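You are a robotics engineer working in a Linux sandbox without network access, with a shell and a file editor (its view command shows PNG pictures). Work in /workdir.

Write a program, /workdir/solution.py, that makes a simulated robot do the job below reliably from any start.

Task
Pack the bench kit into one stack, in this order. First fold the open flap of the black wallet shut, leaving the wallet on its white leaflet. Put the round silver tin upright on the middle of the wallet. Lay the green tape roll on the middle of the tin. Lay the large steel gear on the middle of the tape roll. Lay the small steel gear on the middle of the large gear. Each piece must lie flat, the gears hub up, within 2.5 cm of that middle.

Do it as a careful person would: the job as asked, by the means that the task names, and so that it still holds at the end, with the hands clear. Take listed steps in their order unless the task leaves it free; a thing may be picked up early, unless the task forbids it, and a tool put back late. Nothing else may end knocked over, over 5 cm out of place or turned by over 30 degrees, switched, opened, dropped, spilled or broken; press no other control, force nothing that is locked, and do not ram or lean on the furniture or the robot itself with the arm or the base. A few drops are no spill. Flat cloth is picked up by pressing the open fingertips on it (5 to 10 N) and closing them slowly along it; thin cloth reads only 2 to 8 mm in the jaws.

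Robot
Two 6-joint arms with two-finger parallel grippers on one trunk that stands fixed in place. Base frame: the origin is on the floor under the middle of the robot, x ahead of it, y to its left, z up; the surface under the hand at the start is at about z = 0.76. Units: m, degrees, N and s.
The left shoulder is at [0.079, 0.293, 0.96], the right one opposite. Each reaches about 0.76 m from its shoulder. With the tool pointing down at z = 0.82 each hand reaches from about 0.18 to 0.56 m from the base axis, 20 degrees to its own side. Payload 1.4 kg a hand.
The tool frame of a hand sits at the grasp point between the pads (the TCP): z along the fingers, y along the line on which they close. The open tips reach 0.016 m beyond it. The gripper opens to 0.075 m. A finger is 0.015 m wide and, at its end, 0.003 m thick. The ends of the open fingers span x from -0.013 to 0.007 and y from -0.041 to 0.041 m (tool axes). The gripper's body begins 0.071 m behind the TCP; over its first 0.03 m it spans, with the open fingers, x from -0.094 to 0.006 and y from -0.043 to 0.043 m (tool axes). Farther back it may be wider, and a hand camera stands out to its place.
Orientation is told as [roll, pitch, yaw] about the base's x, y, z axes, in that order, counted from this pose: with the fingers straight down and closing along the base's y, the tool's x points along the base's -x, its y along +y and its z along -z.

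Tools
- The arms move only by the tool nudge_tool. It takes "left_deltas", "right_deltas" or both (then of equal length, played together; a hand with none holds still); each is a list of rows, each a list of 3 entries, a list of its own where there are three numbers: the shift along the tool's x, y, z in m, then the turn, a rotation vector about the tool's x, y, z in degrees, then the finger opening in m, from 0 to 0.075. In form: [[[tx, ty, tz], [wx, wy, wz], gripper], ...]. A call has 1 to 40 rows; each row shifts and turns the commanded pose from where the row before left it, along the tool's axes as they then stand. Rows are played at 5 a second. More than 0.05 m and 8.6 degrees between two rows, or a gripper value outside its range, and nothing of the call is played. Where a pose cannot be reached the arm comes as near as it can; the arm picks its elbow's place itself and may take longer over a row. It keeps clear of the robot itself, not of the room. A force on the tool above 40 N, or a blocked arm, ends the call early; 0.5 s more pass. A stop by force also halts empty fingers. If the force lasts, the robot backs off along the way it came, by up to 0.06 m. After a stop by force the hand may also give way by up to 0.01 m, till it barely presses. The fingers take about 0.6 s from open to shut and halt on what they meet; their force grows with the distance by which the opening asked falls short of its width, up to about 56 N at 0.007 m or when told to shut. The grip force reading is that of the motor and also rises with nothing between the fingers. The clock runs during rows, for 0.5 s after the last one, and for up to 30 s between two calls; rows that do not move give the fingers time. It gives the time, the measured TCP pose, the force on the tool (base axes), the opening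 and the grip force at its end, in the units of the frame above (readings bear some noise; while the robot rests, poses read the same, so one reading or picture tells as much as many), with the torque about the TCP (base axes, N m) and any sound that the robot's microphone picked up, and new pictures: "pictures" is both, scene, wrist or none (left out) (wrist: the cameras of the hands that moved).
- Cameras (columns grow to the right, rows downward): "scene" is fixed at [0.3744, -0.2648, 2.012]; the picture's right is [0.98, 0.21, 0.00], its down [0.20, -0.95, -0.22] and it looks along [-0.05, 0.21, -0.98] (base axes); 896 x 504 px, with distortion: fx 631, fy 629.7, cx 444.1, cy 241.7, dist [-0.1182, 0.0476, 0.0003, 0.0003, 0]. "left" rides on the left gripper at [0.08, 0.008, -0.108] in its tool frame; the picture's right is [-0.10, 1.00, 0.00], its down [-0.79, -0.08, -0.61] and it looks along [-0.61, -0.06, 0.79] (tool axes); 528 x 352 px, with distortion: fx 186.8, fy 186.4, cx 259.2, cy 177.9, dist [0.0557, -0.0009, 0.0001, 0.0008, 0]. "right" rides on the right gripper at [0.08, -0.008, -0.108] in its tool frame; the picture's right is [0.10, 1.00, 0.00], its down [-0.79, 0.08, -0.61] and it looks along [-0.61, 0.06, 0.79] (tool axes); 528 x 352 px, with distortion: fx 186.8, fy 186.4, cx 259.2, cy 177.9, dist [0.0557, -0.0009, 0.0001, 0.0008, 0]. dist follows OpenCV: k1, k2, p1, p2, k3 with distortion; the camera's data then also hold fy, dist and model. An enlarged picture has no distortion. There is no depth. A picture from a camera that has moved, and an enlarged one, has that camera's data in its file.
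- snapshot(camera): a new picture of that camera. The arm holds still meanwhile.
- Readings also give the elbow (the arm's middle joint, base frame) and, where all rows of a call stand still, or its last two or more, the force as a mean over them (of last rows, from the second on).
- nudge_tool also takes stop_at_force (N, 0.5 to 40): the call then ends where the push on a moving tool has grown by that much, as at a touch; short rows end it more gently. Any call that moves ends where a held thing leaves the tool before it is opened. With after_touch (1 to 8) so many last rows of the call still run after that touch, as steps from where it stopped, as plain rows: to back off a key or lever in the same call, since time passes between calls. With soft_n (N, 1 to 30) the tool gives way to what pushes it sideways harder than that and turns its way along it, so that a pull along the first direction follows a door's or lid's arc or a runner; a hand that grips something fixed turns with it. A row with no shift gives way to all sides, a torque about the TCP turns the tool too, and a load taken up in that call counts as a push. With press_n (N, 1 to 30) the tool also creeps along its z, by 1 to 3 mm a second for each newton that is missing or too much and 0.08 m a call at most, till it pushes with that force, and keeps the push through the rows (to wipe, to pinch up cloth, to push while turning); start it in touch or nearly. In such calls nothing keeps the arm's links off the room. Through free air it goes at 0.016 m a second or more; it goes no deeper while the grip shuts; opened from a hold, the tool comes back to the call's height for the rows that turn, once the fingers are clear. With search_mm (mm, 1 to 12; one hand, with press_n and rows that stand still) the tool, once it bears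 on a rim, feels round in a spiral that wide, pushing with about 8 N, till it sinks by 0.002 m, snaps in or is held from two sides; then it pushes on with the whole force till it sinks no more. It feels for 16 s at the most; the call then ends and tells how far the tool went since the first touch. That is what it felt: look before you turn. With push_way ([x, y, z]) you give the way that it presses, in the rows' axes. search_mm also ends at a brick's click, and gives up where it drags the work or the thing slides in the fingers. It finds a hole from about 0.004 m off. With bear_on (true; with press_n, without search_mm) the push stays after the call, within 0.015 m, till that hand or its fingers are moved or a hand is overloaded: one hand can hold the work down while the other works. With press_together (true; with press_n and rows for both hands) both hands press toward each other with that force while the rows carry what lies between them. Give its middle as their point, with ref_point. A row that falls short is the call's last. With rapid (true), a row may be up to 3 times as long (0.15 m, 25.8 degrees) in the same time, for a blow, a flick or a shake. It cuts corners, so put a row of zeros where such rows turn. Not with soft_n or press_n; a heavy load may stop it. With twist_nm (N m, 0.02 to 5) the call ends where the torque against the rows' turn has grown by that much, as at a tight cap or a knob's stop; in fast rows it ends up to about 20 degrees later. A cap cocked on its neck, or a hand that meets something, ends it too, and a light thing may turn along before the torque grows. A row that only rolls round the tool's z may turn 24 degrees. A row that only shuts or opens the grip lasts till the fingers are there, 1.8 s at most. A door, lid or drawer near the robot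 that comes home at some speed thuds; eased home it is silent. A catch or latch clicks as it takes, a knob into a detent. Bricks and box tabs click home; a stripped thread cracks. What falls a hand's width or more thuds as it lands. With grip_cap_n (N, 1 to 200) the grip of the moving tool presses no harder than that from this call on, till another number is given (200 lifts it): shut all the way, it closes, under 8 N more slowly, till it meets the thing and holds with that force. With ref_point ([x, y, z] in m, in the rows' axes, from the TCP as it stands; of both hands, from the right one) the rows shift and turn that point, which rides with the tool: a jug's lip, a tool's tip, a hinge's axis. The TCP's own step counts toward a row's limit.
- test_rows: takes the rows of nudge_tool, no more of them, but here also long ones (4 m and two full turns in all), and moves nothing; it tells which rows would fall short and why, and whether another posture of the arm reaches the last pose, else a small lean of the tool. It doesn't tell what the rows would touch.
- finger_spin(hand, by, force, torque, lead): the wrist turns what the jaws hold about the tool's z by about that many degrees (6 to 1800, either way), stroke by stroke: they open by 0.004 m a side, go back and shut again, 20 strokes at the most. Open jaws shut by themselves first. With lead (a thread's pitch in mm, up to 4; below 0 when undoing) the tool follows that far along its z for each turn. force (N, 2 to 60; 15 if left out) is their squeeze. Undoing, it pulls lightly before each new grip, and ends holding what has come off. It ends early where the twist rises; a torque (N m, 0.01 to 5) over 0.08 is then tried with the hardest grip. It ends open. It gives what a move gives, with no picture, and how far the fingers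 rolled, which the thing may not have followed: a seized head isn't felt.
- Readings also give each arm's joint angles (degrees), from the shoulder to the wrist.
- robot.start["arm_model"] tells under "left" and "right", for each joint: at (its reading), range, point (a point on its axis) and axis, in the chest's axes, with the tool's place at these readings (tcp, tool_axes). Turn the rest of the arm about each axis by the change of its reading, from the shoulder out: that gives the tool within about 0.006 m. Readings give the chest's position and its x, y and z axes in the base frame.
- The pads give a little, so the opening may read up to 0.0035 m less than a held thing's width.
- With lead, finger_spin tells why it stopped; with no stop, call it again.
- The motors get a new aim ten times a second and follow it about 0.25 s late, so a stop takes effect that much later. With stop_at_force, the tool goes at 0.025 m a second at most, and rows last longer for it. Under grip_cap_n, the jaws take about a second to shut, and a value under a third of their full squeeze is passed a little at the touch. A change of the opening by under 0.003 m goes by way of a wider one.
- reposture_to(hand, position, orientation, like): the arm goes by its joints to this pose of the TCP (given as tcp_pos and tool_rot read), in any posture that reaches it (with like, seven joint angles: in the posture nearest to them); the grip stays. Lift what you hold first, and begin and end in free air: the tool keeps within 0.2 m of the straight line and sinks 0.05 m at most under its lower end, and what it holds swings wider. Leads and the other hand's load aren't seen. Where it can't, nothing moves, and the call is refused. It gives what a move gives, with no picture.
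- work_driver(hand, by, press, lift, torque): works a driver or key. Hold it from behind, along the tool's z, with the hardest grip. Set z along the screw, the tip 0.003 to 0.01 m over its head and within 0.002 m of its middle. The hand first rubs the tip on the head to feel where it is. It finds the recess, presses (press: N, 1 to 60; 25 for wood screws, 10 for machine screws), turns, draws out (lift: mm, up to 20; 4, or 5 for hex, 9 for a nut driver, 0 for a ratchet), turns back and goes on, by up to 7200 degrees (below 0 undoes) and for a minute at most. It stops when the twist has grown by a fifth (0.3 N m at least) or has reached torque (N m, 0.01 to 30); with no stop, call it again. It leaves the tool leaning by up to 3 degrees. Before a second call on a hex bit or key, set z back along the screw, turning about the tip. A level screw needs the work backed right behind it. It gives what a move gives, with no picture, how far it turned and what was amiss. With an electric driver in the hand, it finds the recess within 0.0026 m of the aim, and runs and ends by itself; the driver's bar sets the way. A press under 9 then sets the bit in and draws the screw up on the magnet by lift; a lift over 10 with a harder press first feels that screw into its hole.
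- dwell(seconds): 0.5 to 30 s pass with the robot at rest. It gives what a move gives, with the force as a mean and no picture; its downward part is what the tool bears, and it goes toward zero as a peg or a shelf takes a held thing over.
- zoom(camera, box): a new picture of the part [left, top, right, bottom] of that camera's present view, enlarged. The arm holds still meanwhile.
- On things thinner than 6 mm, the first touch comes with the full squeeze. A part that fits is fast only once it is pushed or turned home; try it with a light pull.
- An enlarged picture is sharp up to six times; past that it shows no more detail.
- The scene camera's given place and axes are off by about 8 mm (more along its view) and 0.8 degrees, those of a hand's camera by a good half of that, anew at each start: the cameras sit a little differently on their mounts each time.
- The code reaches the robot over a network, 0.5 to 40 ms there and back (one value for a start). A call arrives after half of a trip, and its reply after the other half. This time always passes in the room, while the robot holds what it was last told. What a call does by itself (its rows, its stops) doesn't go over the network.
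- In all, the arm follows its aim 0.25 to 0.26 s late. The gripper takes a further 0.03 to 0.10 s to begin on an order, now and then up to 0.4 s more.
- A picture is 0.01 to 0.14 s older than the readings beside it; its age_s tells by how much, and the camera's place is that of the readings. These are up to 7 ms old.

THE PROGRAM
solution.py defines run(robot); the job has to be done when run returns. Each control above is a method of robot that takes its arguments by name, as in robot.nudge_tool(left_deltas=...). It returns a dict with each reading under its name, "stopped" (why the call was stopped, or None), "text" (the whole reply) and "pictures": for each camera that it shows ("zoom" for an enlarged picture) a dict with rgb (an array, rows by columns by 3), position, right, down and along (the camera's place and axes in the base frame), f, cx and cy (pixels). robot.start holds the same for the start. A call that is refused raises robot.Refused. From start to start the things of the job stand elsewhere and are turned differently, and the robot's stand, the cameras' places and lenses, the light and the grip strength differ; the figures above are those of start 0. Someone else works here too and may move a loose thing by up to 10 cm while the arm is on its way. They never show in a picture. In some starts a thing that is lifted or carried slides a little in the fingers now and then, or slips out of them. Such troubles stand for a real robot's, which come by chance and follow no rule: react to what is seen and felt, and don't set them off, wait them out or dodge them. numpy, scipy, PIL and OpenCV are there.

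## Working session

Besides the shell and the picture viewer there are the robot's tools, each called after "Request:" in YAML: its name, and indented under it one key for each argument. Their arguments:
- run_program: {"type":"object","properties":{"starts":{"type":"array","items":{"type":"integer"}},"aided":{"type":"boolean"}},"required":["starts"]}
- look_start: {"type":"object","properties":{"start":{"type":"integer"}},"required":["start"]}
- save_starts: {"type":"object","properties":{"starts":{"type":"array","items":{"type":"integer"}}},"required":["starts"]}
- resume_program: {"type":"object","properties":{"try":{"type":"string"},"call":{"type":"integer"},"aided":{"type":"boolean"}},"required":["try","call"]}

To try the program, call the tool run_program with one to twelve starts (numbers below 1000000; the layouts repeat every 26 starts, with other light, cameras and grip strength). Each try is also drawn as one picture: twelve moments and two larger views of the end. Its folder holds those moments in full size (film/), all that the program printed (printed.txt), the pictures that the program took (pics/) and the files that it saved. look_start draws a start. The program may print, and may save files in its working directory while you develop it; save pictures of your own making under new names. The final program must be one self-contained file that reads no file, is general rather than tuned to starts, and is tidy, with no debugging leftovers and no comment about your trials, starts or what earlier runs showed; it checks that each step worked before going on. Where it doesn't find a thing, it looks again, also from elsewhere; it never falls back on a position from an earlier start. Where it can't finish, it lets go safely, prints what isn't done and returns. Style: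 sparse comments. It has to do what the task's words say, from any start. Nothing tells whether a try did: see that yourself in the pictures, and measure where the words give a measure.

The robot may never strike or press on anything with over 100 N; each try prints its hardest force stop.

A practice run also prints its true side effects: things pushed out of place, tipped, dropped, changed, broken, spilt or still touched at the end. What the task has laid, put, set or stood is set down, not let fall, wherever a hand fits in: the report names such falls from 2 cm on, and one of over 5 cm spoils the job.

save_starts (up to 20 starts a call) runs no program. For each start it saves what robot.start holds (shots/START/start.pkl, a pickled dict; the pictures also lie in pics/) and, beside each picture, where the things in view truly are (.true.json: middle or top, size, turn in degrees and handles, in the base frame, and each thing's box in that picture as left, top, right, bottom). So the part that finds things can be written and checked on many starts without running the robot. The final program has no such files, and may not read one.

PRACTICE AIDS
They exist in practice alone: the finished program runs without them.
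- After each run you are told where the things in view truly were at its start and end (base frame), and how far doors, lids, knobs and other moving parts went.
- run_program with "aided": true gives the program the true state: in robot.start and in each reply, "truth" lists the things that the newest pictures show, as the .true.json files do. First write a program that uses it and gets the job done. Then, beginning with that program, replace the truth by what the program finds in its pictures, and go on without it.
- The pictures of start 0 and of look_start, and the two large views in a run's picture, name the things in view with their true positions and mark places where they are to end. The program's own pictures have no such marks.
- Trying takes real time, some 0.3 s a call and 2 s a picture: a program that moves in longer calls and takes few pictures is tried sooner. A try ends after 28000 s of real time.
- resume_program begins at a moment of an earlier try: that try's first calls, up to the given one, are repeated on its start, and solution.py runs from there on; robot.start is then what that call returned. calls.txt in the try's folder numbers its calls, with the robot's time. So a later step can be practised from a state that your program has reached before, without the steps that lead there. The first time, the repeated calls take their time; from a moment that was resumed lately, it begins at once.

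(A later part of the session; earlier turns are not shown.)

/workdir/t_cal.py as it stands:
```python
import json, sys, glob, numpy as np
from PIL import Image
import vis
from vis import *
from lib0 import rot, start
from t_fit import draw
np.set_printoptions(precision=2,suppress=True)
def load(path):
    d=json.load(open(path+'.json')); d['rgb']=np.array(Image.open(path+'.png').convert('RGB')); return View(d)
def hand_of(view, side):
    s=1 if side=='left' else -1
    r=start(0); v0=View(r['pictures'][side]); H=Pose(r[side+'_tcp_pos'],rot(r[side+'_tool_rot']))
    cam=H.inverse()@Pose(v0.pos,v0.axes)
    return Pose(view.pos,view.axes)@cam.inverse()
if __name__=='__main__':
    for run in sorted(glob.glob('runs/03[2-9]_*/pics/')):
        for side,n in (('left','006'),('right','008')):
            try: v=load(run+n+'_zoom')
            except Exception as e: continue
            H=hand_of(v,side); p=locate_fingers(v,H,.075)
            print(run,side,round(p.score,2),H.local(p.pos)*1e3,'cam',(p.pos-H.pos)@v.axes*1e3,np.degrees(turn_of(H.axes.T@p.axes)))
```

Request:
run_program:
  starts: [170,171,172,173,174,175,176,177,178,179,180,181]
  aided: false

```text
start 170: the program ran to its end; ended at 390 s after 268 calls; force stops 0; side effects: none; picture: runs/052_start170/film.png
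truly, at the start (base frame, m): wallet flap middle [0.621, -0.026, 0.791], turned to 149.7 degrees (shut 0.0, open 175.0); grease tin middle [0.48, 0.1, 0.773], turned -90.0 degrees; wallet middle [0.541, -0.092, 0.767], turned 40.0 degrees; insulating tape middle [0.507, -0.338, 0.769], turned 28.0 degrees; grease tin lid middle [0.48, 0.1, 0.784], turned -90.0 degrees; large spur gear middle [0.433, -0.238, 0.768], turned 19.0 degrees; small spur gear middle [0.349, -0.118, 0.768], turned 70.0 degrees; phase wire middle [0.617, 0.39, 0.765]; phase wire middle [0.617, 0.385, 0.766]; phase wire middle [0.617, 0.38, 0.767]; brushed motor middle [0.624, 0.319, 0.779], turned 91.0 degrees; motor bell middle [0.656, 0.4, 0.774], turned to 0.1 degrees (shut 0.0, open 360.0); brushless motor middle [0.655, 0.382, 0.775], turned 177.0 degrees; six-pin plug middle [0.668, 0.361, 0.764], turned -29.0 degrees; motor lead middle [0.678, 0.377, 0.764]; measuring jug middle [0.44, -0.58, 0.858], turned -90.0 degrees
truly, at the end (base frame, m): wallet flap middle [0.544, -0.093, 0.775], turned to -0.0 degrees (shut 0.0, open 175.0); grease tin middle [0.536, -0.098, 0.792], turned -112.0 degrees; wallet middle [0.544, -0.093, 0.765], turned 43.0 degrees; insulating tape middle [0.536, -0.1, 0.817], turned 54.0 degrees; grease tin lid middle [0.536, -0.098, 0.803], turned -112.0 degrees; large spur gear middle [0.537, -0.1, 0.834], turned 45.0 degrees; small spur gear middle [0.534, -0.102, 0.85], turned 75.0 degrees; measuring jug middle [0.44, -0.58, 0.858], turned -90.0 degrees; vice screw bar middle [0.225, 0.99, 0.806], turned to 0.0 degrees (shut 0.0, open 200.0); vice jaw middle [0.3, 0.99, 0.83], slid to 0.0 (shut 0.0, open 0.08)
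truly, parts that move: wallet flap turns from 0 (shut) to 175 (open) degrees: 149.7 at the start, -0 to 150 on the way, -0 at the end; motor bell turns from 0 (shut) to 360 (open) degrees: 0.1 at the start, 0.1 to 0.1 on the way, 0.1 at the end; vice screw bar turns from 0 (shut) to 200 (open) degrees: 0 at the start, 0 to 0 on the way, 0 at the end; vice jaw slides from 0 (shut) to 80 (open) mm: 0 at the start, 0 to 0 on the way, 0 at the end; end-stop lever turns from 0 (shut) to 8 (open) degrees: -0 at the start, -0 to -0 on the way, -0 at the end; tester power key slides from 0 (shut) to 2 (open) mm: -0 at the start, -0 to -0 on the way, -0 at the end; pinion turns from 0 (shut) to 360 (open) degrees: -0 at the start, -0 to -0 on the way, -0 at the end; tester speed dial turns from 0 (shut) to 120 (open) degrees: 0 at the start, 0 to 0 on the way, 0 at the end
The wallet is shut and all four pieces are stacked on it.

start 171: the program ran to its end; ended at 482 s after 314 calls; force stops 0; side effects: none; picture: runs/052_start171/film.png
truly, at the start (base frame, m): wallet flap middle [0.628, 0.097, 0.791], turned to 150.6 degrees (shut 0.0, open 175.0); grease tin middle [0.48, 0.2, 0.773], turned -90.0 degrees; wallet middle [0.602, -0.004, 0.767], turned 76.0 degrees; insulating tape middle [0.39, -0.2, 0.769], turned -79.0 degrees; grease tin lid middle [0.48, 0.2, 0.784], turned -90.0 degrees; large spur gear middle [0.514, -0.227, 0.768], turned 116.0 degrees; small spur gear middle [0.429, 0.008, 0.768], turned -84.0 degrees; parts leaflet middle [0.587, -0.003, 0.762], its own corners [[0.636, -0.1, 0.76], [0.641, -0.09, 0.76], [0.493, -0.042, 0.764], [0.488, -0.051, 0.76]], 52% lying open; pinion middle [0.643, 0.221, 0.79], turned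 to -0.0 degrees (shut 0.0, open 360.0); motor lead middle [0.617, 0.256, 0.766]; brass-pinion round stepper motor middle [0.642, 0.222, 0.771], turned -146.0 degrees; five-way motor plug middle [0.612, 0.284, 0.764], turned -13.0 degrees; hollow-ended pulley middle [0.638, 0.299, 0.79], turned to 0.0 degrees (shut 0.0, open 360.0); ferrite-lead round stepper motor middle [0.64, 0.299, 0.77], turned -91.0 degrees; tester power key middle [0.614, -0.2, 0.814], slid to -0.0 (shut 0.0, open 0.002); end-stop lead middle [0.697, 0.213, 0.782]
truly, at the end (base frame, m): wallet flap middle [0.603, -0.011, 0.775], turned to -0.0 degrees (shut 0.0, open 175.0); grease tin middle [0.596, -0.017, 0.792], turned -114.0 degrees; wallet middle [0.603, -0.011, 0.765], turned 77.0 degrees; insulating tape middle [0.602, -0.017, 0.817], turned -48.0 degrees; grease tin lid middle [0.596, -0.017, 0.803], turned -114.0 degrees; large spur gear middle [0.601, -0.017, 0.834], turned 134.0 degrees; small spur gear middle [0.6, -0.017, 0.85], turned -96.0 degrees; measuring jug middle [0.44, -0.48, 0.858], turned -90.0 degrees
truly, parts that move: wallet flap turns from 0 (shut) to 175 (open) degrees: 150.6 at the start, -0 to 151.7 on the way, -0 at the end; pinion turns from 0 (shut) to 360 (open) degrees: -0 at the start, -0 to -0 on the way, -0 at the end; hollow-ended pulley turns from 0 (shut) to 360 (open) degrees: 0 at the start, 0 to 0 on the way, 0 at the end; tester power key slides from 0 (shut) to 2 (open) mm: -0 at the start, -0 to -0 on the way, -0 at the end; pinion turns from 0 (shut) to 360 (open) degrees: -0 at the start, -0 to -0 on the way, -0 at the end; end-stop lever turns from 0 (shut) to 8 (open) degrees: -0 at the start, -0 to -0 on the way, -0 at the end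; pinion turns from 0 (shut) to 360 (open) degrees: -0 at the start, -0 to -0 on the way, -0 at the end; tester speed dial turns from 0 (shut) to 120 (open) degrees: 0 at the start, 0 to 0 on the way, 0 at the end
The wallet is shut and all four pieces are stacked on it.

start 172: the program ran to its end; ended at 481 s after 314 calls; force stops 0; side effects: none; picture: runs/052_start172/film.png
truly, at the start (base frame, m): wallet flap middle [0.62, -0.057, 0.791], turned to 149.8 degrees (shut 0.0, open 175.0); grease tin middle [0.43, 0.2, 0.773], turned -90.0 degrees; wallet middle [0.565, 0.031, 0.767], turned -58.0 degrees; insulating tape middle [0.314, -0.04, 0.769], turned -133.0 degrees; grease tin lid middle [0.43, 0.2, 0.784], turned -90.0 degrees; large spur gear middle [0.411, -0.207, 0.768], turned -150.0 degrees; small spur gear middle [0.399, -0.038, 0.768], turned -75.0 degrees; tester power key middle [0.564, -0.2, 0.814], slid to -0.0 (shut 0.0, open 0.002); tester run key middle [0.564, -0.231, 0.814], slid to -0.0 (shut 0.0, open 0.002); tester ohm key middle [0.564, -0.262, 0.814], slid to -0.0 (shut 0.0, open 0.002); parts leaflet middle [0.576, 0.041, 0.762], its own corners [[0.472, 0.074, 0.76], [0.477, 0.063, 0.76], [0.613, 0.136, 0.764], [0.611, 0.146, 0.76]], 52% lying open; measuring jug middle [0.39, -0.48, 0.858], turned -90.0 degrees; tester speed dial middle [0.595, -0.21, 0.821], turned to 0.0 degrees (shut 0.0, open 120.0); tester direction knob middle [0.595, -0.258, 0.821], turned to 0.0 degrees (shut 0.0, open 60.0); motor lead middle [0.567, 0.256, 0.766]; brass-pinion round stepper motor middle [0.592, 0.223, 0.771], turned -146.0 degrees
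truly, at the end (base frame, m): wallet flap middle [0.555, 0.041, 0.775], turned to -0.0 degrees (shut 0.0, open 175.0); grease tin middle [0.548, 0.046, 0.792], turned -103.0 degrees; wallet middle [0.555, 0.041, 0.765], turned -65.0 degrees; insulating tape middle [0.552, 0.051, 0.817], turned -120.0 degrees; grease tin lid middle [0.548, 0.046, 0.803], turned -103.0 degrees; large spur gear middle [0.549, 0.054, 0.834], turned -115.0 degrees; small spur gear middle [0.549, 0.055, 0.85], turned -55.0 degrees; measuring jug middle [0.39, -0.48, 0.858], turned -90.0 degrees
truly, parts that move: wallet flap turns from 0 (shut) to 175 (open) degrees: 149.8 at the start, -0 to 152.7 on the way, -0 at the end; tester power key slides from 0 (shut) to 2 (open) mm: -0 at the start, -0 to -0 on the way, -0 at the end; tester run key slides from 0 (shut) to 2 (open) mm: -0 at the start, -0 to -0 on the way, -0 at the end; tester ohm key slides from 0 (shut) to 2 (open) mm: -0 at the start, -0 to -0 on the way, -0 at the end; tester speed dial turns from 0 (shut) to 120 (open) degrees: 0 at the start, 0 to 0 on the way, 0 at the end; tester direction knob turns from 0 (shut) to 60 (open) degrees: 0 at the start, 0 to 0 on the way, 0 at the end; hollow-ended pulley turns from 0 (shut) to 360 (open) degrees: 0 at the start, 0 to 0 on the way, 0 at the end; end-stop lever turns from 0 (shut) to 8 (open) degrees: -0 at the start, -0 to -0 on the way, -0 at the end
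The wallet is shut and all four pieces are stacked on it.

start 173: the program ran to its end; ended at 426 s after 282 calls; force stops 0; side effects: none; picture: runs/052_start173/film.png
truly, at the start (base frame, m): wallet flap middle [0.704, 0.08, 0.792], turned to 149.2 degrees (shut 0.0, open 175.0); grease tin middle [0.48, 0.2, 0.773], turned -90.0 degrees; wallet middle [0.601, 0.08, 0.767], turned 0.0 degrees; insulating tape middle [0.424, -0.013, 0.769], turned -135.0 degrees; grease tin lid middle [0.48, 0.2, 0.784], turned -90.0 degrees; large spur gear middle [0.465, -0.206, 0.768], turned -170.0 degrees; small spur gear middle [0.49, 0.076, 0.768], turned 28.0 degrees; tester power key middle [0.614, -0.2, 0.814], slid to -0.0 (shut 0.0, open 0.002); tester run key middle [0.614, -0.231, 0.814], slid to -0.0 (shut 0.0, open 0.002); tester ohm key middle [0.614, -0.262, 0.814], slid to -0.0 (shut 0.0, open 0.002); tester speed dial middle [0.645, -0.21, 0.821], turned to 0.0 degrees (shut 0.0, open 120.0); parts leaflet middle [0.598, 0.095, 0.762], its own corners [[0.515, 0.024, 0.76], [0.527, 0.022, 0.761], [0.538, 0.177, 0.763], [0.528, 0.18, 0.76]], 52% lying open; tester direction knob middle [0.645, -0.258, 0.821], turned to 0.0 degrees (shut 0.0, open 60.0); stepper tester middle [0.65, -0.18, 0.786], turned -90.0 degrees; motor lead middle [0.617, 0.256, 0.766]; measuring jug middle [0.44, -0.48, 0.858], turned -90.0 degrees
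truly, at the end (base frame, m): wallet flap middle [0.614, 0.075, 0.775], turned to -0.0 degrees (shut 0.0, open 175.0); wallet middle [0.614, 0.075, 0.765], turned 6.0 degrees; insulating tape middle [0.605, 0.075, 0.817], turned -114.0 degrees; grease tin lid middle [0.605, 0.075, 0.803], turned -98.0 degrees; large spur gear middle [0.603, 0.074, 0.834], turned -141.0 degrees; small spur gear middle [0.602, 0.075, 0.85], turned 33.0 degrees; measuring jug middle [0.44, -0.48, 0.858], turned -90.0 degrees
truly, parts that move: wallet flap turns from 0 (shut) to 175 (open) degrees: 149.2 at the start, -0 to 149.2 on the way, -0 at the end; tester power key slides from 0 (shut) to 2 (open) mm: -0 at the start, -0 to -0 on the way, -0 at the end; tester run key slides from 0 (shut) to 2 (open) mm: -0 at the start, -0 to -0 on the way, -0 at the end; tester ohm key slides from 0 (shut) to 2 (open) mm: -0 at the start, -0 to -0 on the way, -0 at the end; tester speed dial turns from 0 (shut) to 120 (open) degrees: 0 at the start, 0 to 0 on the way, 0 at the end; tester direction knob turns from 0 (shut) to 60 (open) degrees: 0 at the start, 0 to 0 on the way, 0 at the end; pinion turns from 0 (shut) to 360 (open) degrees: -0 at the start, -0 to -0 on the way, -0 at the end; pinion turns from 0 (shut) to 360 (open) degrees: -0 at the start, -0 to -0 on the way, -0 at the end
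The wallet is shut and all four pieces are stacked on it.

start 174: the program ran to its end; ended at 720 s after 456 calls; force stops 0; side effects: none; picture: runs/052_start174/film.png
truly, at the start (base frame, m): wallet flap middle [0.575, -0.101, 0.79], turned to 150.9 degrees (shut 0.0, open 175.0); grease tin middle [0.43, 0.1, 0.773], turned -90.0 degrees; wallet middle [0.573, 0.004, 0.768], turned -89.0 degrees; insulating tape middle [0.323, -0.262, 0.769], turned -37.0 degrees; grease tin lid middle [0.43, 0.1, 0.784], turned -90.0 degrees; large spur gear middle [0.448, -0.121, 0.768], turned 32.0 degrees; small spur gear middle [0.328, -0.12, 0.768], turned -89.0 degrees; tester power key middle [0.564, -0.3, 0.814], slid to -0.0 (shut 0.0, open 0.002); tester run key middle [0.564, -0.331, 0.814], slid to -0.0 (shut 0.0, open 0.002); tester ohm key middle [0.564, -0.362, 0.814], slid to -0.0 (shut 0.0, open 0.002); tester speed dial middle [0.595, -0.31, 0.821], turned to 0.0 degrees (shut 0.0, open 120.0); tester direction knob middle [0.595, -0.358, 0.821], turned to 0.0 degrees (shut 0.0, open 60.0); motor lead middle [0.567, 0.156, 0.766]; pinion middle [0.593, 0.121, 0.79], turned to -0.0 degrees (shut 0.0, open 360.0); five-way motor plug middle [0.562, 0.184, 0.764], turned -13.0 degrees; measuring jug middle [0.39, -0.58, 0.858], turned -90.0 degrees
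truly, at the end (base frame, m): wallet flap middle [0.575, 0.018, 0.775], turned to -0.0 degrees (shut 0.0, open 175.0); grease tin middle [0.572, 0.027, 0.792], turned -104.0 degrees; wallet middle [0.575, 0.018, 0.765], turned -91.0 degrees; insulating tape middle [0.576, 0.027, 0.817], turned -30.0 degrees; grease tin lid middle [0.572, 0.027, 0.803], turned -104.0 degrees; large spur gear middle [0.573, 0.029, 0.834], turned 7.0 degrees; small spur gear middle [0.571, 0.031, 0.85], turned -88.0 degrees; measuring jug middle [0.39, -0.58, 0.858], turned -90.0 degrees; vice jaw middle [0.25, 0.99, 0.83], slid to 0.0 (shut 0.0, open 0.08)
truly, parts that move: wallet flap turns from 0 (shut) to 175 (open) degrees: 150.9 at the start, -0 to 151.1 on the way, -0 at the end; tester power key slides from 0 (shut) to 2 (open) mm: -0 at the start, -0 to -0 on the way, -0 at the end; tester run key slides from 0 (shut) to 2 (open) mm: -0 at the start, -0 to -0 on the way, -0 at the end; tester ohm key slides from 0 (shut) to 2 (open) mm: -0 at the start, -0 to -0 on the way, -0 at the end; tester speed dial turns from 0 (shut) to 120 (open) degrees: 0 at the start, 0 to 0 on the way, 0 at the end; tester direction knob turns from 0 (shut) to 60 (open) degrees: 0 at the start, 0 to 0 on the way, 0 at the end; pinion turns from 0 (shut) to 360 (open) degrees: -0 at the start, -0 to -0 on the way, -0 at the end; pinion turns from 0 (shut) to 360 (open) degrees: -0 at the start, -0 to -0 on the way, -0 at the end
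The wallet is shut and all four pieces are stacked on it.

start 175: the program ran to its end; ended at 457 s after 301 calls; force stops 0; side effects: none; picture: runs/052_start175/film.png
truly, at the start (base frame, m): wallet flap middle [0.692, 0.093, 0.791], turned to 150.4 degrees (shut 0.0, open 175.0); grease tin middle [0.48, 0.2, 0.773], turned -90.0 degrees; wallet middle [0.591, 0.069, 0.767], turned 13.0 degrees; insulating tape middle [0.446, -0.246, 0.769], turned -132.0 degrees; grease tin lid middle [0.48, 0.2, 0.784], turned -90.0 degrees; large spur gear middle [0.539, -0.174, 0.768], turned 158.0 degrees; small spur gear middle [0.458, 0.014, 0.768], turned 148.0 degrees; tester power key middle [0.614, -0.2, 0.814], slid to -0.0 (shut 0.0, open 0.002); tester run key middle [0.614, -0.231, 0.814], slid to -0.0 (shut 0.0, open 0.002); parts leaflet middle [0.585, 0.083, 0.762], its own corners [[0.521, -0.006, 0.76], [0.533, -0.005, 0.761], [0.507, 0.148, 0.763], [0.496, 0.149, 0.76]], 52% lying open; measuring jug middle [0.44, -0.48, 0.858], turned -90.0 degrees; tester ohm key middle [0.614, -0.262, 0.814], slid to -0.0 (shut 0.0, open 0.002); tester speed dial middle [0.645, -0.21, 0.821], turned to 0.0 degrees (shut 0.0, open 120.0); tester direction knob middle [0.645, -0.258, 0.821], turned to 0.0 degrees (shut 0.0, open 60.0); motor lead middle [0.617, 0.256, 0.766]; stepper tester middle [0.65, -0.18, 0.786], turned -90.0 degrees
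truly, at the end (base frame, m): wallet flap middle [0.598, 0.066, 0.775], turned to -0.0 degrees (shut 0.0, open 175.0); grease tin middle [0.588, 0.067, 0.792], turned -114.0 degrees; wallet middle [0.598, 0.066, 0.765], turned 16.0 degrees; insulating tape middle [0.59, 0.066, 0.817], turned -44.0 degrees; grease tin lid middle [0.588, 0.067, 0.803], turned -114.0 degrees; large spur gear middle [0.59, 0.063, 0.834], turned -179.0 degrees; small spur gear middle [0.589, 0.064, 0.85], turned 162.0 degrees; measuring jug middle [0.44, -0.48, 0.858], turned -90.0 degrees
truly, parts that move: wallet flap turns from 0 (shut) to 175 (open) degrees: 150.4 at the start, -0 to 151.4 on the way, -0 at the end; tester power key slides from 0 (shut) to 2 (open) mm: -0 at the start, -0 to -0 on the way, -0 at the end; tester run key slides from 0 (shut) to 2 (open) mm: -0 at the start, -0 to -0 on the way, -0 at the end; tester ohm key slides from 0 (shut) to 2 (open) mm: -0 at the start, -0 to -0 on the way, -0 at the end; tester speed dial turns from 0 (shut) to 120 (open) degrees: 0 at the start, 0 to 0 on the way, 0 at the end; tester direction knob turns from 0 (shut) to 60 (open) degrees: 0 at the start, 0 to 0 on the way, 0 at the end; pinion turns from 0 (shut) to 360 (open) degrees: -0 at the start, -0 to -0 on the way, -0 at the end; pinion turns from 0 (shut) to 360 (open) degrees: -0 at the start, -0 to -0 on the way, -0 at the end
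The wallet is shut and all four pieces are stacked on it.

start 176: the program ran to its end; ended at 492 s after 326 calls; force stops 0; side effects: none; picture: runs/052_start176/film.png
truly, at the start (base frame, m): wallet flap middle [0.705, -0.002, 0.792], turned to 149.7 degrees (shut 0.0, open 175.0); grease tin middle [0.48, 0.2, 0.773], turned -90.0 degrees; wallet middle [0.61, 0.039, 0.767], turned -23.0 degrees; insulating tape middle [0.384, -0.125, 0.769], turned -99.0 degrees; grease tin lid middle [0.48, 0.2, 0.784], turned -90.0 degrees; large spur gear middle [0.534, -0.227, 0.768], turned -117.0 degrees; small spur gear middle [0.458, -0.028, 0.768], turned 103.0 degrees; tester power key middle [0.614, -0.2, 0.814], slid to -0.0 (shut 0.0, open 0.002); tester run key middle [0.614, -0.231, 0.814], slid to -0.0 (shut 0.0, open 0.002); tester ohm key middle [0.614, -0.262, 0.814], slid to -0.0 (shut 0.0, open 0.002); tester speed dial middle [0.645, -0.21, 0.821], turned to 0.0 degrees (shut 0.0, open 120.0); tester direction knob middle [0.645, -0.258, 0.821], turned to 0.0 degrees (shut 0.0, open 60.0); stepper tester middle [0.65, -0.18, 0.786], turned -90.0 degrees; measuring jug middle [0.44, -0.48, 0.858], turned -90.0 degrees; parts leaflet middle [0.613, 0.054, 0.762], its own corners [[0.509, 0.021, 0.76], [0.519, 0.015, 0.761], [0.59, 0.153, 0.763], [0.581, 0.159, 0.76]], 52% lying open; pinion middle [0.643, 0.221, 0.79], turned to -0.0 degrees (shut 0.0, open 360.0)
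truly, at the end (base frame, m): wallet flap middle [0.604, 0.046, 0.775], turned to -0.0 degrees (shut 0.0, open 175.0); grease tin middle [0.592, 0.05, 0.792], turned -164.0 degrees; wallet middle [0.604, 0.046, 0.765], turned -19.0 degrees; insulating tape middle [0.591, 0.054, 0.817], turned -128.0 degrees; grease tin lid middle [0.592, 0.05, 0.803], turned -164.0 degrees; large spur gear middle [0.59, 0.051, 0.834], turned -91.0 degrees; small spur gear middle [0.588, 0.053, 0.85], turned 118.0 degrees; measuring jug middle [0.44, -0.48, 0.858], turned -90.0 degrees
truly, parts that move: wallet flap turns from 0 (shut) to 175 (open) degrees: 149.7 at the start, -0 to 150.3 on the way, -0 at the end; tester power key slides from 0 (shut) to 2 (open) mm: -0 at the start, -0 to -0 on the way, -0 at the end; tester run key slides from 0 (shut) to 2 (open) mm: -0 at the start, -0 to -0 on the way, -0 at the end; tester ohm key slides from 0 (shut) to 2 (open) mm: -0 at the start, -0 to -0 on the way, -0 at the end; tester speed dial turns from 0 (shut) to 120 (open) degrees: 0 at the start, 0 to 0 on the way, 0 at the end; tester direction knob turns from 0 (shut) to 60 (open) degrees: 0 at the start, 0 to 0 on the way, 0 at the end; pinion turns from 0 (shut) to 360 (open) degrees: -0 at the start, -0 to -0 on the way, -0 at the end; ultrasonic bath timer knob turns from 0 (shut) to 270 (open) degrees: 0 at the start, 0 to 0 on the way, 0 at the end
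The wallet is shut and all four pieces are stacked on it.

start 177: the program ran to its end; ended at 437 s after 290 calls; force stops 0; side effects: none; picture: runs/052_start177/film.png
truly, at the start (base frame, m): wallet flap middle [0.693, -0.034, 0.792], turned to 149.2 degrees (shut 0.0, open 175.0); grease tin middle [0.48, 0.1, 0.773], turned -90.0 degrees; wallet middle [0.601, -0.081, 0.767], turned 27.0 degrees; insulating tape middle [0.466, -0.142, 0.769], turned 41.0 degrees; grease tin lid middle [0.48, 0.1, 0.784], turned -90.0 degrees; large spur gear middle [0.415, -0.273, 0.768], turned 166.0 degrees; small spur gear middle [0.386, 0.048, 0.768], turned 120.0 degrees; parts leaflet middle [0.591, -0.069, 0.762], its own corners [[0.55, -0.17, 0.76], [0.562, -0.167, 0.761], [0.5, -0.024, 0.763], [0.49, -0.026, 0.76]], 52% lying open; tester power key middle [0.614, -0.3, 0.814], slid to -0.0 (shut 0.0, open 0.002); tester run key middle [0.614, -0.331, 0.814], slid to -0.0 (shut 0.0, open 0.002); tester speed dial middle [0.645, -0.31, 0.821], turned to 0.0 degrees (shut 0.0, open 120.0); tester ohm key middle [0.614, -0.362, 0.814], slid to -0.0 (shut 0.0, open 0.002); stepper tester middle [0.65, -0.28, 0.786], turned -90.0 degrees; tester direction knob middle [0.645, -0.358, 0.821], turned to 0.0 degrees (shut 0.0, open 60.0); motor lead middle [0.617, 0.156, 0.766]; five-way motor plug middle [0.612, 0.184, 0.764], turned -13.0 degrees
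truly, at the end (base frame, m): wallet flap middle [0.608, -0.078, 0.775], turned to -0.0 degrees (shut 0.0, open 175.0); insulating tape middle [0.6, -0.081, 0.817], turned 41.0 degrees; grease tin lid middle [0.602, -0.08, 0.803], turned -111.0 degrees; large spur gear middle [0.599, -0.082, 0.834], turned -168.0 degrees; small spur gear middle [0.6, -0.082, 0.85], turned 95.0 degrees; measuring jug middle [0.44, -0.58, 0.858], turned -90.0 degrees; vice screw bar middle [0.225, 0.99, 0.806], turned to 0.0 degrees (shut 0.0, open 200.0); vice jaw middle [0.3, 0.99, 0.83], slid to 0.0 (shut 0.0, open 0.08)
truly, parts that move: wallet flap turns from 0 (shut) to 175 (open) degrees: 149.2 at the start, -0 to 149.3 on the way, -0 at the end; tester power key slides from 0 (shut) to 2 (open) mm: -0 at the start, -0 to -0 on the way, -0 at the end; tester run key slides from 0 (shut) to 2 (open) mm: -0 at the start, -0 to -0 on the way, -0 at the end; tester speed dial turns from 0 (shut) to 120 (open) degrees: 0 at the start, 0 to 0 on the way, 0 at the end; tester ohm key slides from 0 (shut) to 2 (open) mm: -0 at the start, -0 to -0 on the way, -0 at the end; tester direction knob turns from 0 (shut) to 60 (open) degrees: 0 at the start, 0 to 0 on the way, 0 at the end; pinion turns from 0 (shut) to 360 (open) degrees: -0 at the start, -0 to -0 on the way, -0 at the end; vice screw bar turns from 0 (shut) to 200 (open) degrees: 0 at the start, 0 to 0 on the way, 0 at the end
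The wallet is shut and all four pieces are stacked on it.

start 178: the program ran to its end; ended at 454 s after 293 calls; force stops 0; side effects: none; picture: runs/052_start178/film.png
truly, at the start (base frame, m): wallet flap middle [0.495, -0.142, 0.792], turned to 149.2 degrees (shut 0.0, open 175.0); grease tin middle [0.43, 0.15, 0.773], turned -90.0 degrees; wallet middle [0.474, -0.041, 0.767], turned -78.0 degrees; insulating tape middle [0.425, -0.276, 0.769], turned -137.0 degrees; grease tin lid middle [0.43, 0.15, 0.784], turned -90.0 degrees; large spur gear middle [0.387, -0.176, 0.768], turned 106.0 degrees; small spur gear middle [0.354, -0.041, 0.768], turned 121.0 degrees; tester power key middle [0.564, -0.25, 0.814], slid to -0.0 (shut 0.0, open 0.002); tester run key middle [0.564, -0.281, 0.814], slid to -0.0 (shut 0.0, open 0.002); tester ohm key middle [0.564, -0.312, 0.814], slid to -0.0 (shut 0.0, open 0.002); tester speed dial middle [0.595, -0.26, 0.821], turned to 0.0 degrees (shut 0.0, open 120.0); measuring jug middle [0.39, -0.53, 0.858], turned -90.0 degrees; tester direction knob middle [0.595, -0.308, 0.821], turned to 0.0 degrees (shut 0.0, open 60.0); parts leaflet middle [0.488, -0.035, 0.762], its own corners [[0.401, 0.031, 0.76], [0.402, 0.019, 0.761], [0.555, 0.041, 0.763], [0.556, 0.051, 0.76]], 52% lying open; stepper tester middle [0.6, -0.23, 0.786], turned -90.0 degrees; pinion middle [0.593, 0.171, 0.79], turned to -0.0 degrees (shut 0.0, open 360.0)
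truly, at the end (base frame, m): wallet flap middle [0.468, -0.038, 0.775], turned to -0.0 degrees (shut 0.0, open 175.0); wallet middle [0.468, -0.038, 0.765], turned -80.0 degrees; insulating tape middle [0.467, -0.036, 0.817], turned -108.0 degrees; grease tin lid middle [0.463, -0.034, 0.803], turned -107.0 degrees; large spur gear middle [0.468, -0.036, 0.834], turned 131.0 degrees; small spur gear middle [0.468, -0.038, 0.85], turned 113.0 degrees; measuring jug middle [0.39, -0.53, 0.858], turned -90.0 degrees; ultrasonic bath timer knob middle [0.545, -0.524, 0.792], turned to 0.0 degrees (shut 0.0, open 270.0)
truly, parts that move: wallet flap turns from 0 (shut) to 175 (open) degrees: 149.2 at the start, -0 to 149.2 on the way, -0 at the end; tester power key slides from 0 (shut) to 2 (open) mm: -0 at the start, -0 to -0 on the way, -0 at the end; tester run key slides from 0 (shut) to 2 (open) mm: -0 at the start, -0 to -0 on the way, -0 at the end; tester ohm key slides from 0 (shut) to 2 (open) mm: -0 at the start, -0 to -0 on the way, -0 at the end; tester speed dial turns from 0 (shut) to 120 (open) degrees: 0 at the start, 0 to 0 on the way, 0 at the end; tester direction knob turns from 0 (shut) to 60 (open) degrees: 0 at the start, 0 to 0 on the way, 0 at the end; pinion turns from 0 (shut) to 360 (open) degrees: -0 at the start, -0 to -0 on the way, -0 at the end; ultrasonic bath timer knob turns from 0 (shut) to 270 (open) degrees: 0 at the start, 0 to 0 on the way, 0 at the end
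The wallet is shut and all four pieces are stacked on it.

start 179: the program ran to its end; ended at 414 s after 275 calls; force stops 0; side effects: none; picture: runs/052_start179/film.png
truly, at the start (base frame, m): wallet flap middle [0.615, 0.008, 0.792], turned to 149.7 degrees (shut 0.0, open 175.0); grease tin middle [0.48, 0.15, 0.773], turned -90.0 degrees; wallet middle [0.513, -0.012, 0.767], turned 11.0 degrees; insulating tape middle [0.402, -0.205, 0.769], turned 44.0 degrees; grease tin lid middle [0.48, 0.15, 0.784], turned -90.0 degrees; large spur gear middle [0.495, -0.247, 0.768], turned 105.0 degrees; small spur gear middle [0.354, 0.166, 0.768], turned 154.0 degrees; parts leaflet middle [0.507, 0.002, 0.762], its own corners [[0.44, -0.084, 0.76], [0.452, -0.084, 0.761], [0.432, 0.07, 0.763], [0.421, 0.071, 0.76]], 52% lying open; motor lead middle [0.617, 0.206, 0.766]; five-way motor plug middle [0.612, 0.234, 0.764], turned -13.0 degrees; pinion middle [0.643, 0.171, 0.79], turned to -0.0 degrees (shut 0.0, open 360.0); hollow-ended pulley middle [0.638, 0.249, 0.79], turned to 0.0 degrees (shut 0.0, open 360.0); brass-pinion round stepper motor middle [0.642, 0.172, 0.771], turned -146.0 degrees; ferrite-lead round stepper motor middle [0.64, 0.249, 0.77], turned -91.0 degrees; motor lead middle [0.671, 0.255, 0.771]; tester power key middle [0.614, -0.25, 0.814], slid to -0.0 (shut 0.0, open 0.002)
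truly, at the end (base frame, m): wallet flap middle [0.513, -0.014, 0.775], turned to -0.0 degrees (shut 0.0, open 175.0); grease tin middle [0.503, -0.014, 0.792], turned -108.0 degrees; wallet middle [0.513, -0.014, 0.765], turned 16.0 degrees; insulating tape middle [0.503, -0.015, 0.817], turned 57.0 degrees; grease tin lid middle [0.503, -0.014, 0.803], turned -108.0 degrees; large spur gear middle [0.501, -0.018, 0.834], turned 128.0 degrees; small spur gear middle [0.499, -0.016, 0.85], turned 138.0 degrees; measuring jug middle [0.44, -0.53, 0.858], turned -90.0 degrees
truly, parts that move: wallet flap turns from 0 (shut) to 175 (open) degrees: 149.7 at the start, -0 to 150 on the way, -0 at the end; pinion turns from 0 (shut) to 360 (open) degrees: -0 at the start, -0 to -0 on the way, -0 at the end; hollow-ended pulley turns from 0 (shut) to 360 (open) degrees: 0 at the start, 0 to 0 on the way, 0 at the end; tester power key slides from 0 (shut) to 2 (open) mm: -0 at the start, -0 to -0 on the way, -0 at the end; end-stop lever turns from 0 (shut) to 8 (open) degrees: -0 at the start, -0 to -0 on the way, -0 at the end; pinion turns from 0 (shut) to 360 (open) degrees: -0 at the start, -0 to -0 on the way, -0 at the end; pinion turns from 0 (shut) to 360 (open) degrees: -0 at the start, -0 to -0 on the way, -0 at the end; tester speed dial turns from 0 (shut) to 120 (open) degrees: 0 at the start, 0 to 0 on the way, 0 at the end
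The wallet is shut and all four pieces are stacked on it.

start 180: the program ran to its end; ended at 466 s after 302 calls; force stops 0; side effects: none; picture: runs/052_start180/film.png
truly, at the start (base frame, m): wallet flap middle [0.514, 0.02, 0.792], turned to 149.2 degrees (shut 0.0, open 175.0); grease tin middle [0.48, 0.1, 0.773], turned -90.0 degrees; wallet middle [0.594, -0.045, 0.767], turned 141.0 degrees; insulating tape middle [0.426, -0.286, 0.769], turned 102.0 degrees; grease tin lid middle [0.48, 0.1, 0.784], turned -90.0 degrees; large spur gear middle [0.516, -0.252, 0.768], turned -78.0 degrees; small spur gear middle [0.413, -0.072, 0.768], turned -142.0 degrees; parts leaflet middle [0.587, -0.059, 0.762], its own corners [[0.696, -0.056, 0.76], [0.688, -0.047, 0.761], [0.582, -0.16, 0.763], [0.588, -0.169, 0.76]], 52% lying open; tester power key middle [0.614, -0.3, 0.814], slid to -0.0 (shut 0.0, open 0.002); phase wire middle [0.617, 0.38, 0.767]; tester run key middle [0.614, -0.331, 0.814], slid to -0.0 (shut 0.0, open 0.002); brushed motor middle [0.624, 0.319, 0.779], turned 91.0 degrees; tester speed dial middle [0.645, -0.31, 0.821], turned to 0.0 degrees (shut 0.0, open 120.0); tester ohm key middle [0.614, -0.362, 0.814], slid to -0.0 (shut 0.0, open 0.002); motor bell middle [0.656, 0.4, 0.774], turned to 0.1 degrees (shut 0.0, open 360.0); brushless motor middle [0.655, 0.382, 0.775], turned 177.0 degrees
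truly, at the end (base frame, m): wallet flap middle [0.611, -0.043, 0.775], turned to -0.0 degrees (shut 0.0, open 175.0); grease tin middle [0.616, -0.048, 0.792], turned -111.0 degrees; wallet middle [0.611, -0.043, 0.765], turned 141.0 degrees; insulating tape middle [0.618, -0.047, 0.817], turned 151.0 degrees; grease tin lid middle [0.617, -0.048, 0.803], turned -111.0 degrees; large spur gear middle [0.615, -0.049, 0.834], turned -49.0 degrees; small spur gear middle [0.614, -0.051, 0.85], turned -152.0 degrees; measuring jug middle [0.44, -0.58, 0.858], turned -90.0 degrees; vice screw bar middle [0.225, 0.99, 0.806], turned to 0.0 degrees (shut 0.0, open 200.0); vice jaw middle [0.3, 0.99, 0.83], slid to 0.0 (shut 0.0, open 0.08)
truly, parts that move: wallet flap turns from 0 (shut) to 175 (open) degrees: 149.2 at the start, -0 to 149.2 on the way, -0 at the end; tester power key slides from 0 (shut) to 2 (open) mm: -0 at the start, -0 to -0 on the way, -0 at the end; tester run key slides from 0 (shut) to 2 (open) mm: -0 at the start, -0 to -0 on the way, -0 at the end; tester speed dial turns from 0 (shut) to 120 (open) degrees: 0 at the start, 0 to 0 on the way, 0 at the end; tester ohm key slides from 0 (shut) to 2 (open) mm: -0 at the start, -0 to -0 on the way, -0 at the end; motor bell turns from 0 (shut) to 360 (open) degrees: 0.1 at the start, 0.1 to 0.1 on the way, 0.1 at the end; vice screw bar turns from 0 (shut) to 200 (open) degrees: 0 at the start, 0 to 0 on the way, 0 at the end; vice jaw slides from 0 (shut) to 80 (open) mm: 0 at the start, 0 to 0 on the way, 0 at the end
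The wallet is shut and all four pieces are stacked on it.

start 181: the program ran to its end; ended at 439 s after 290 calls; force stops 0; side effects: none; picture: runs/052_start181/film.png
truly, at the start (base frame, m): wallet flap middle [0.571, -0.053, 0.789], turned to 150.7 degrees (shut 0.0, open 175.0); grease tin middle [0.48, 0.15, 0.773], turned -90.0 degrees; wallet middle [0.602, 0.047, 0.768], turned -107.0 degrees; insulating tape middle [0.458, -0.228, 0.769], turned 87.0 degrees; grease tin lid middle [0.48, 0.15, 0.784], turned -90.0 degrees; large spur gear middle [0.477, -0.064, 0.768], turned 121.0 degrees; small spur gear middle [0.327, 0.058, 0.768], turned 148.0 degrees; tester power key middle [0.614, -0.25, 0.814], slid to -0.0 (shut 0.0, open 0.002); tester run key middle [0.614, -0.281, 0.814], slid to -0.0 (shut 0.0, open 0.002); motor lead middle [0.617, 0.206, 0.766]; five-way motor plug middle [0.612, 0.234, 0.764], turned -13.0 degrees; pinion middle [0.643, 0.171, 0.79], turned to -0.0 degrees (shut 0.0, open 360.0); tester ohm key middle [0.614, -0.312, 0.814], slid to -0.0 (shut 0.0, open 0.002); tester speed dial middle [0.645, -0.26, 0.821], turned to 0.0 degrees (shut 0.0, open 120.0); brass-pinion round stepper motor middle [0.642, 0.172, 0.771], turned -146.0 degrees; hollow-ended pulley middle [0.638, 0.249, 0.79], turned to 0.0 degrees (shut 0.0, open 360.0)
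truly, at the end (base frame, m): wallet flap middle [0.613, 0.052, 0.775], turned to -0.0 degrees (shut 0.0, open 175.0); grease tin middle [0.617, 0.059, 0.793], turned -95.0 degrees; insulating tape middle [0.619, 0.06, 0.817], turned 114.0 degrees; grease tin lid middle [0.617, 0.059, 0.804], turned -95.0 degrees; large spur gear middle [0.617, 0.064, 0.834], turned 143.0 degrees; small spur gear middle [0.616, 0.066, 0.85], turned 165.0 degrees; measuring jug middle [0.44, -0.53, 0.858], turned -90.0 degrees
truly, parts that move: wallet flap turns from 0 (shut) to 175 (open) degrees: 150.7 at the start, -0 to 152.6 on the way, -0 at the end; tester power key slides from 0 (shut) to 2 (open) mm: -0 at the start, -0 to -0 on the way, -0 at the end; tester run key slides from 0 (shut) to 2 (open) mm: -0 at the start, -0 to -0 on the way, -0 at the end; pinion turns from 0 (shut) to 360 (open) degrees: -0 at the start, -0 to -0 on the way, -0 at the end; tester ohm key slides from 0 (shut) to 2 (open) mm: -0 at the start, -0 to -0 on the way, -0 at the end; tester speed dial turns from 0 (shut) to 120 (open) degrees: 0 at the start, 0 to 0 on the way, 0 at the end; hollow-ended pulley turns from 0 (shut) to 360 (open) degrees: 0 at the start, 0 to 0 on the way, 0 at the end; pinion turns from 0 (shut) to 360 (open) degrees: -0 at the start, -0 to -0 on the way, -0 at the end
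The wallet is shut and all four pieces are stacked on it.
```

```bash
cd /workdir; python3 ends.py 052; ls runs/052_start170 runs/052_start170/film | head -40; cat ends.py
```

```text
runs/052_start170:
calls.txt
film
film.png
pics
printed.txt
solution.py

runs/052_start170/film:
00_0s.png
01_24s.png
02_53s.png
03_81s.png
04_107s.png
05_133s.png
06_165s.png
07_200s.png
08_238s.png
09_284s.png
10_334s.png
11_390s.png
import sys,glob,json,numpy as np
from PIL import Image, ImageDraw
from t_cal import load
tiles=[]
for d in sorted(glob.glob('runs/%s_start*'%sys.argv[1]),key=lambda d:int(d.split('start')[1])):
    z=sorted(glob.glob(d+'/pics/*_zoom.png'),key=lambda f:int(f.split('/')[-1].split('_')[0]))[-1]
    im=Image.open(z).convert('RGB'); w,h=im.size; im=im.crop((w//2-h//2,0,w//2+h//2,h)).resize((300,300))
    ImageDraw.Draw(im).text((4,4),d.split('_')[1],fill=(255,0,0)); tiles.append(np.array(im))
tiles+=[0*tiles[0]]*(-len(tiles)%4)
Image.fromarray(np.vstack([np.hstack(tiles[i:i+4]) for i in range(0,len(tiles),4)])).save('m.png')
```

View /workdir/m.png

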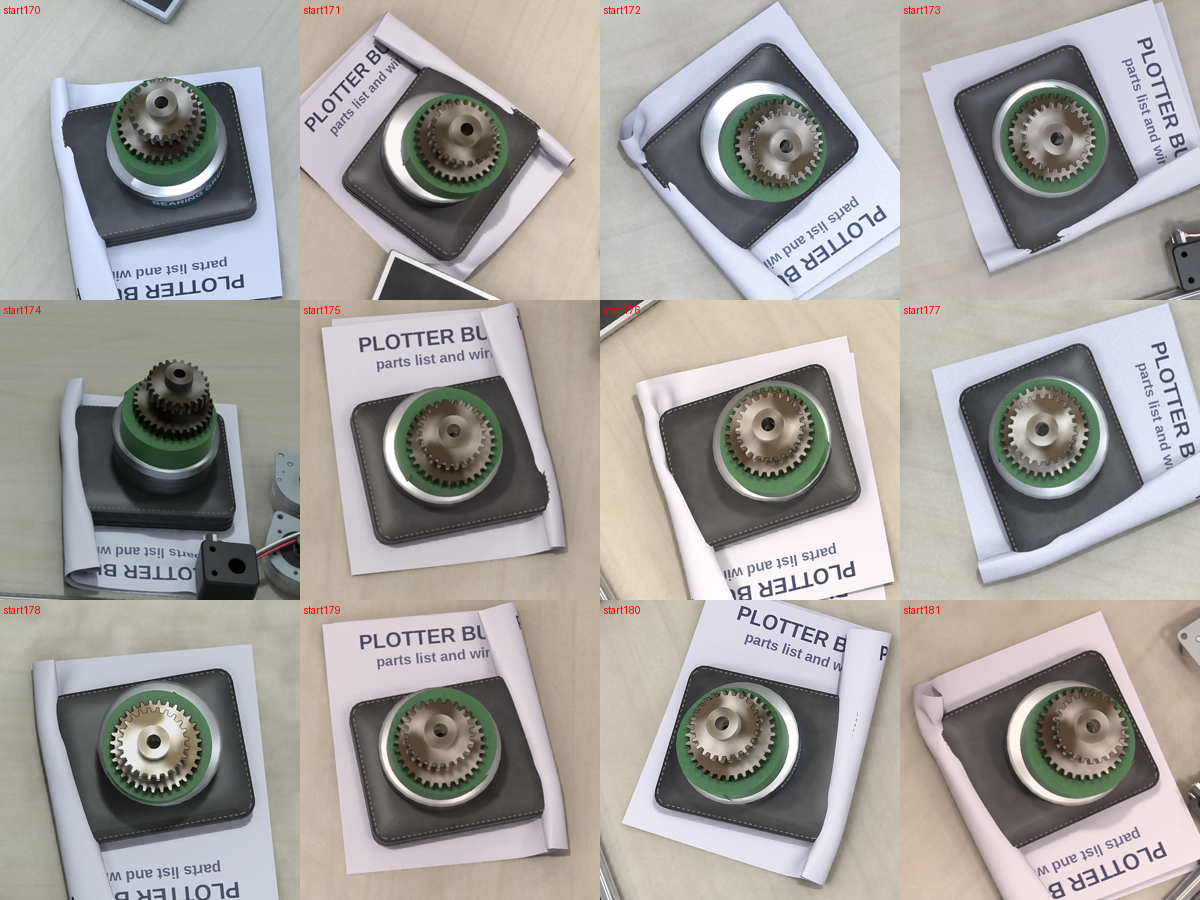

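View /workdir/runs/052_start174/film.png

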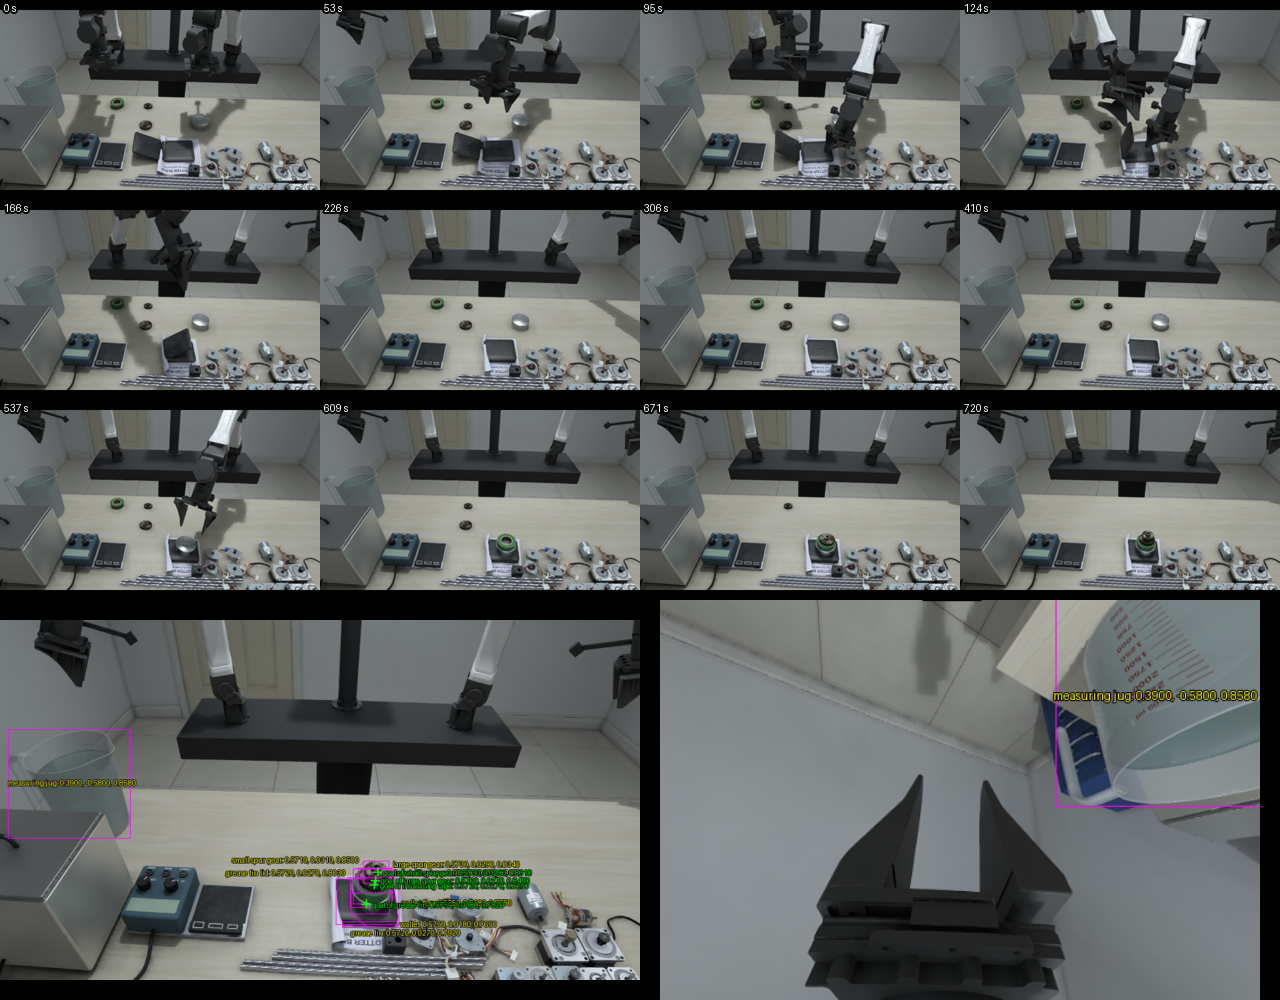

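```bash
cd /workdir && head -5 runs/052_start174/calls.txt; grep -n "grip_cap" runs/052_start174/calls.txt | cut -c1-260; for d in runs/052_start*; do echo $d $(grep -c grip_cap $d/calls.txt); done; ls runs/052_start174/pics | head -20
```

```text
1 4.1 s nudge_tool
2 10.7 s nudge_tool
3 10.7 s snapshot
4 10.8 s zoom
5 11.2 s snapshot
runs/052_start170 0
runs/052_start171 0
runs/052_start172 0
runs/052_start173 0
runs/052_start174 0
runs/052_start175 0
runs/052_start176 0
runs/052_start177 0
runs/052_start178 0
runs/052_start179 0
runs/052_start180 0
runs/052_start181 0
000_left.json
000_left.png
000_right.json
000_right.png
000_scene.json
000_scene.png
004_left.json
004_left.png
005_zoom.json
005_zoom.png
006_right.json
006_right.png
007_zoom.json
007_zoom.png
008_scene.json
008_scene.png
009_zoom.json
009_zoom.png
017_zoom.json
017_zoom.png
```

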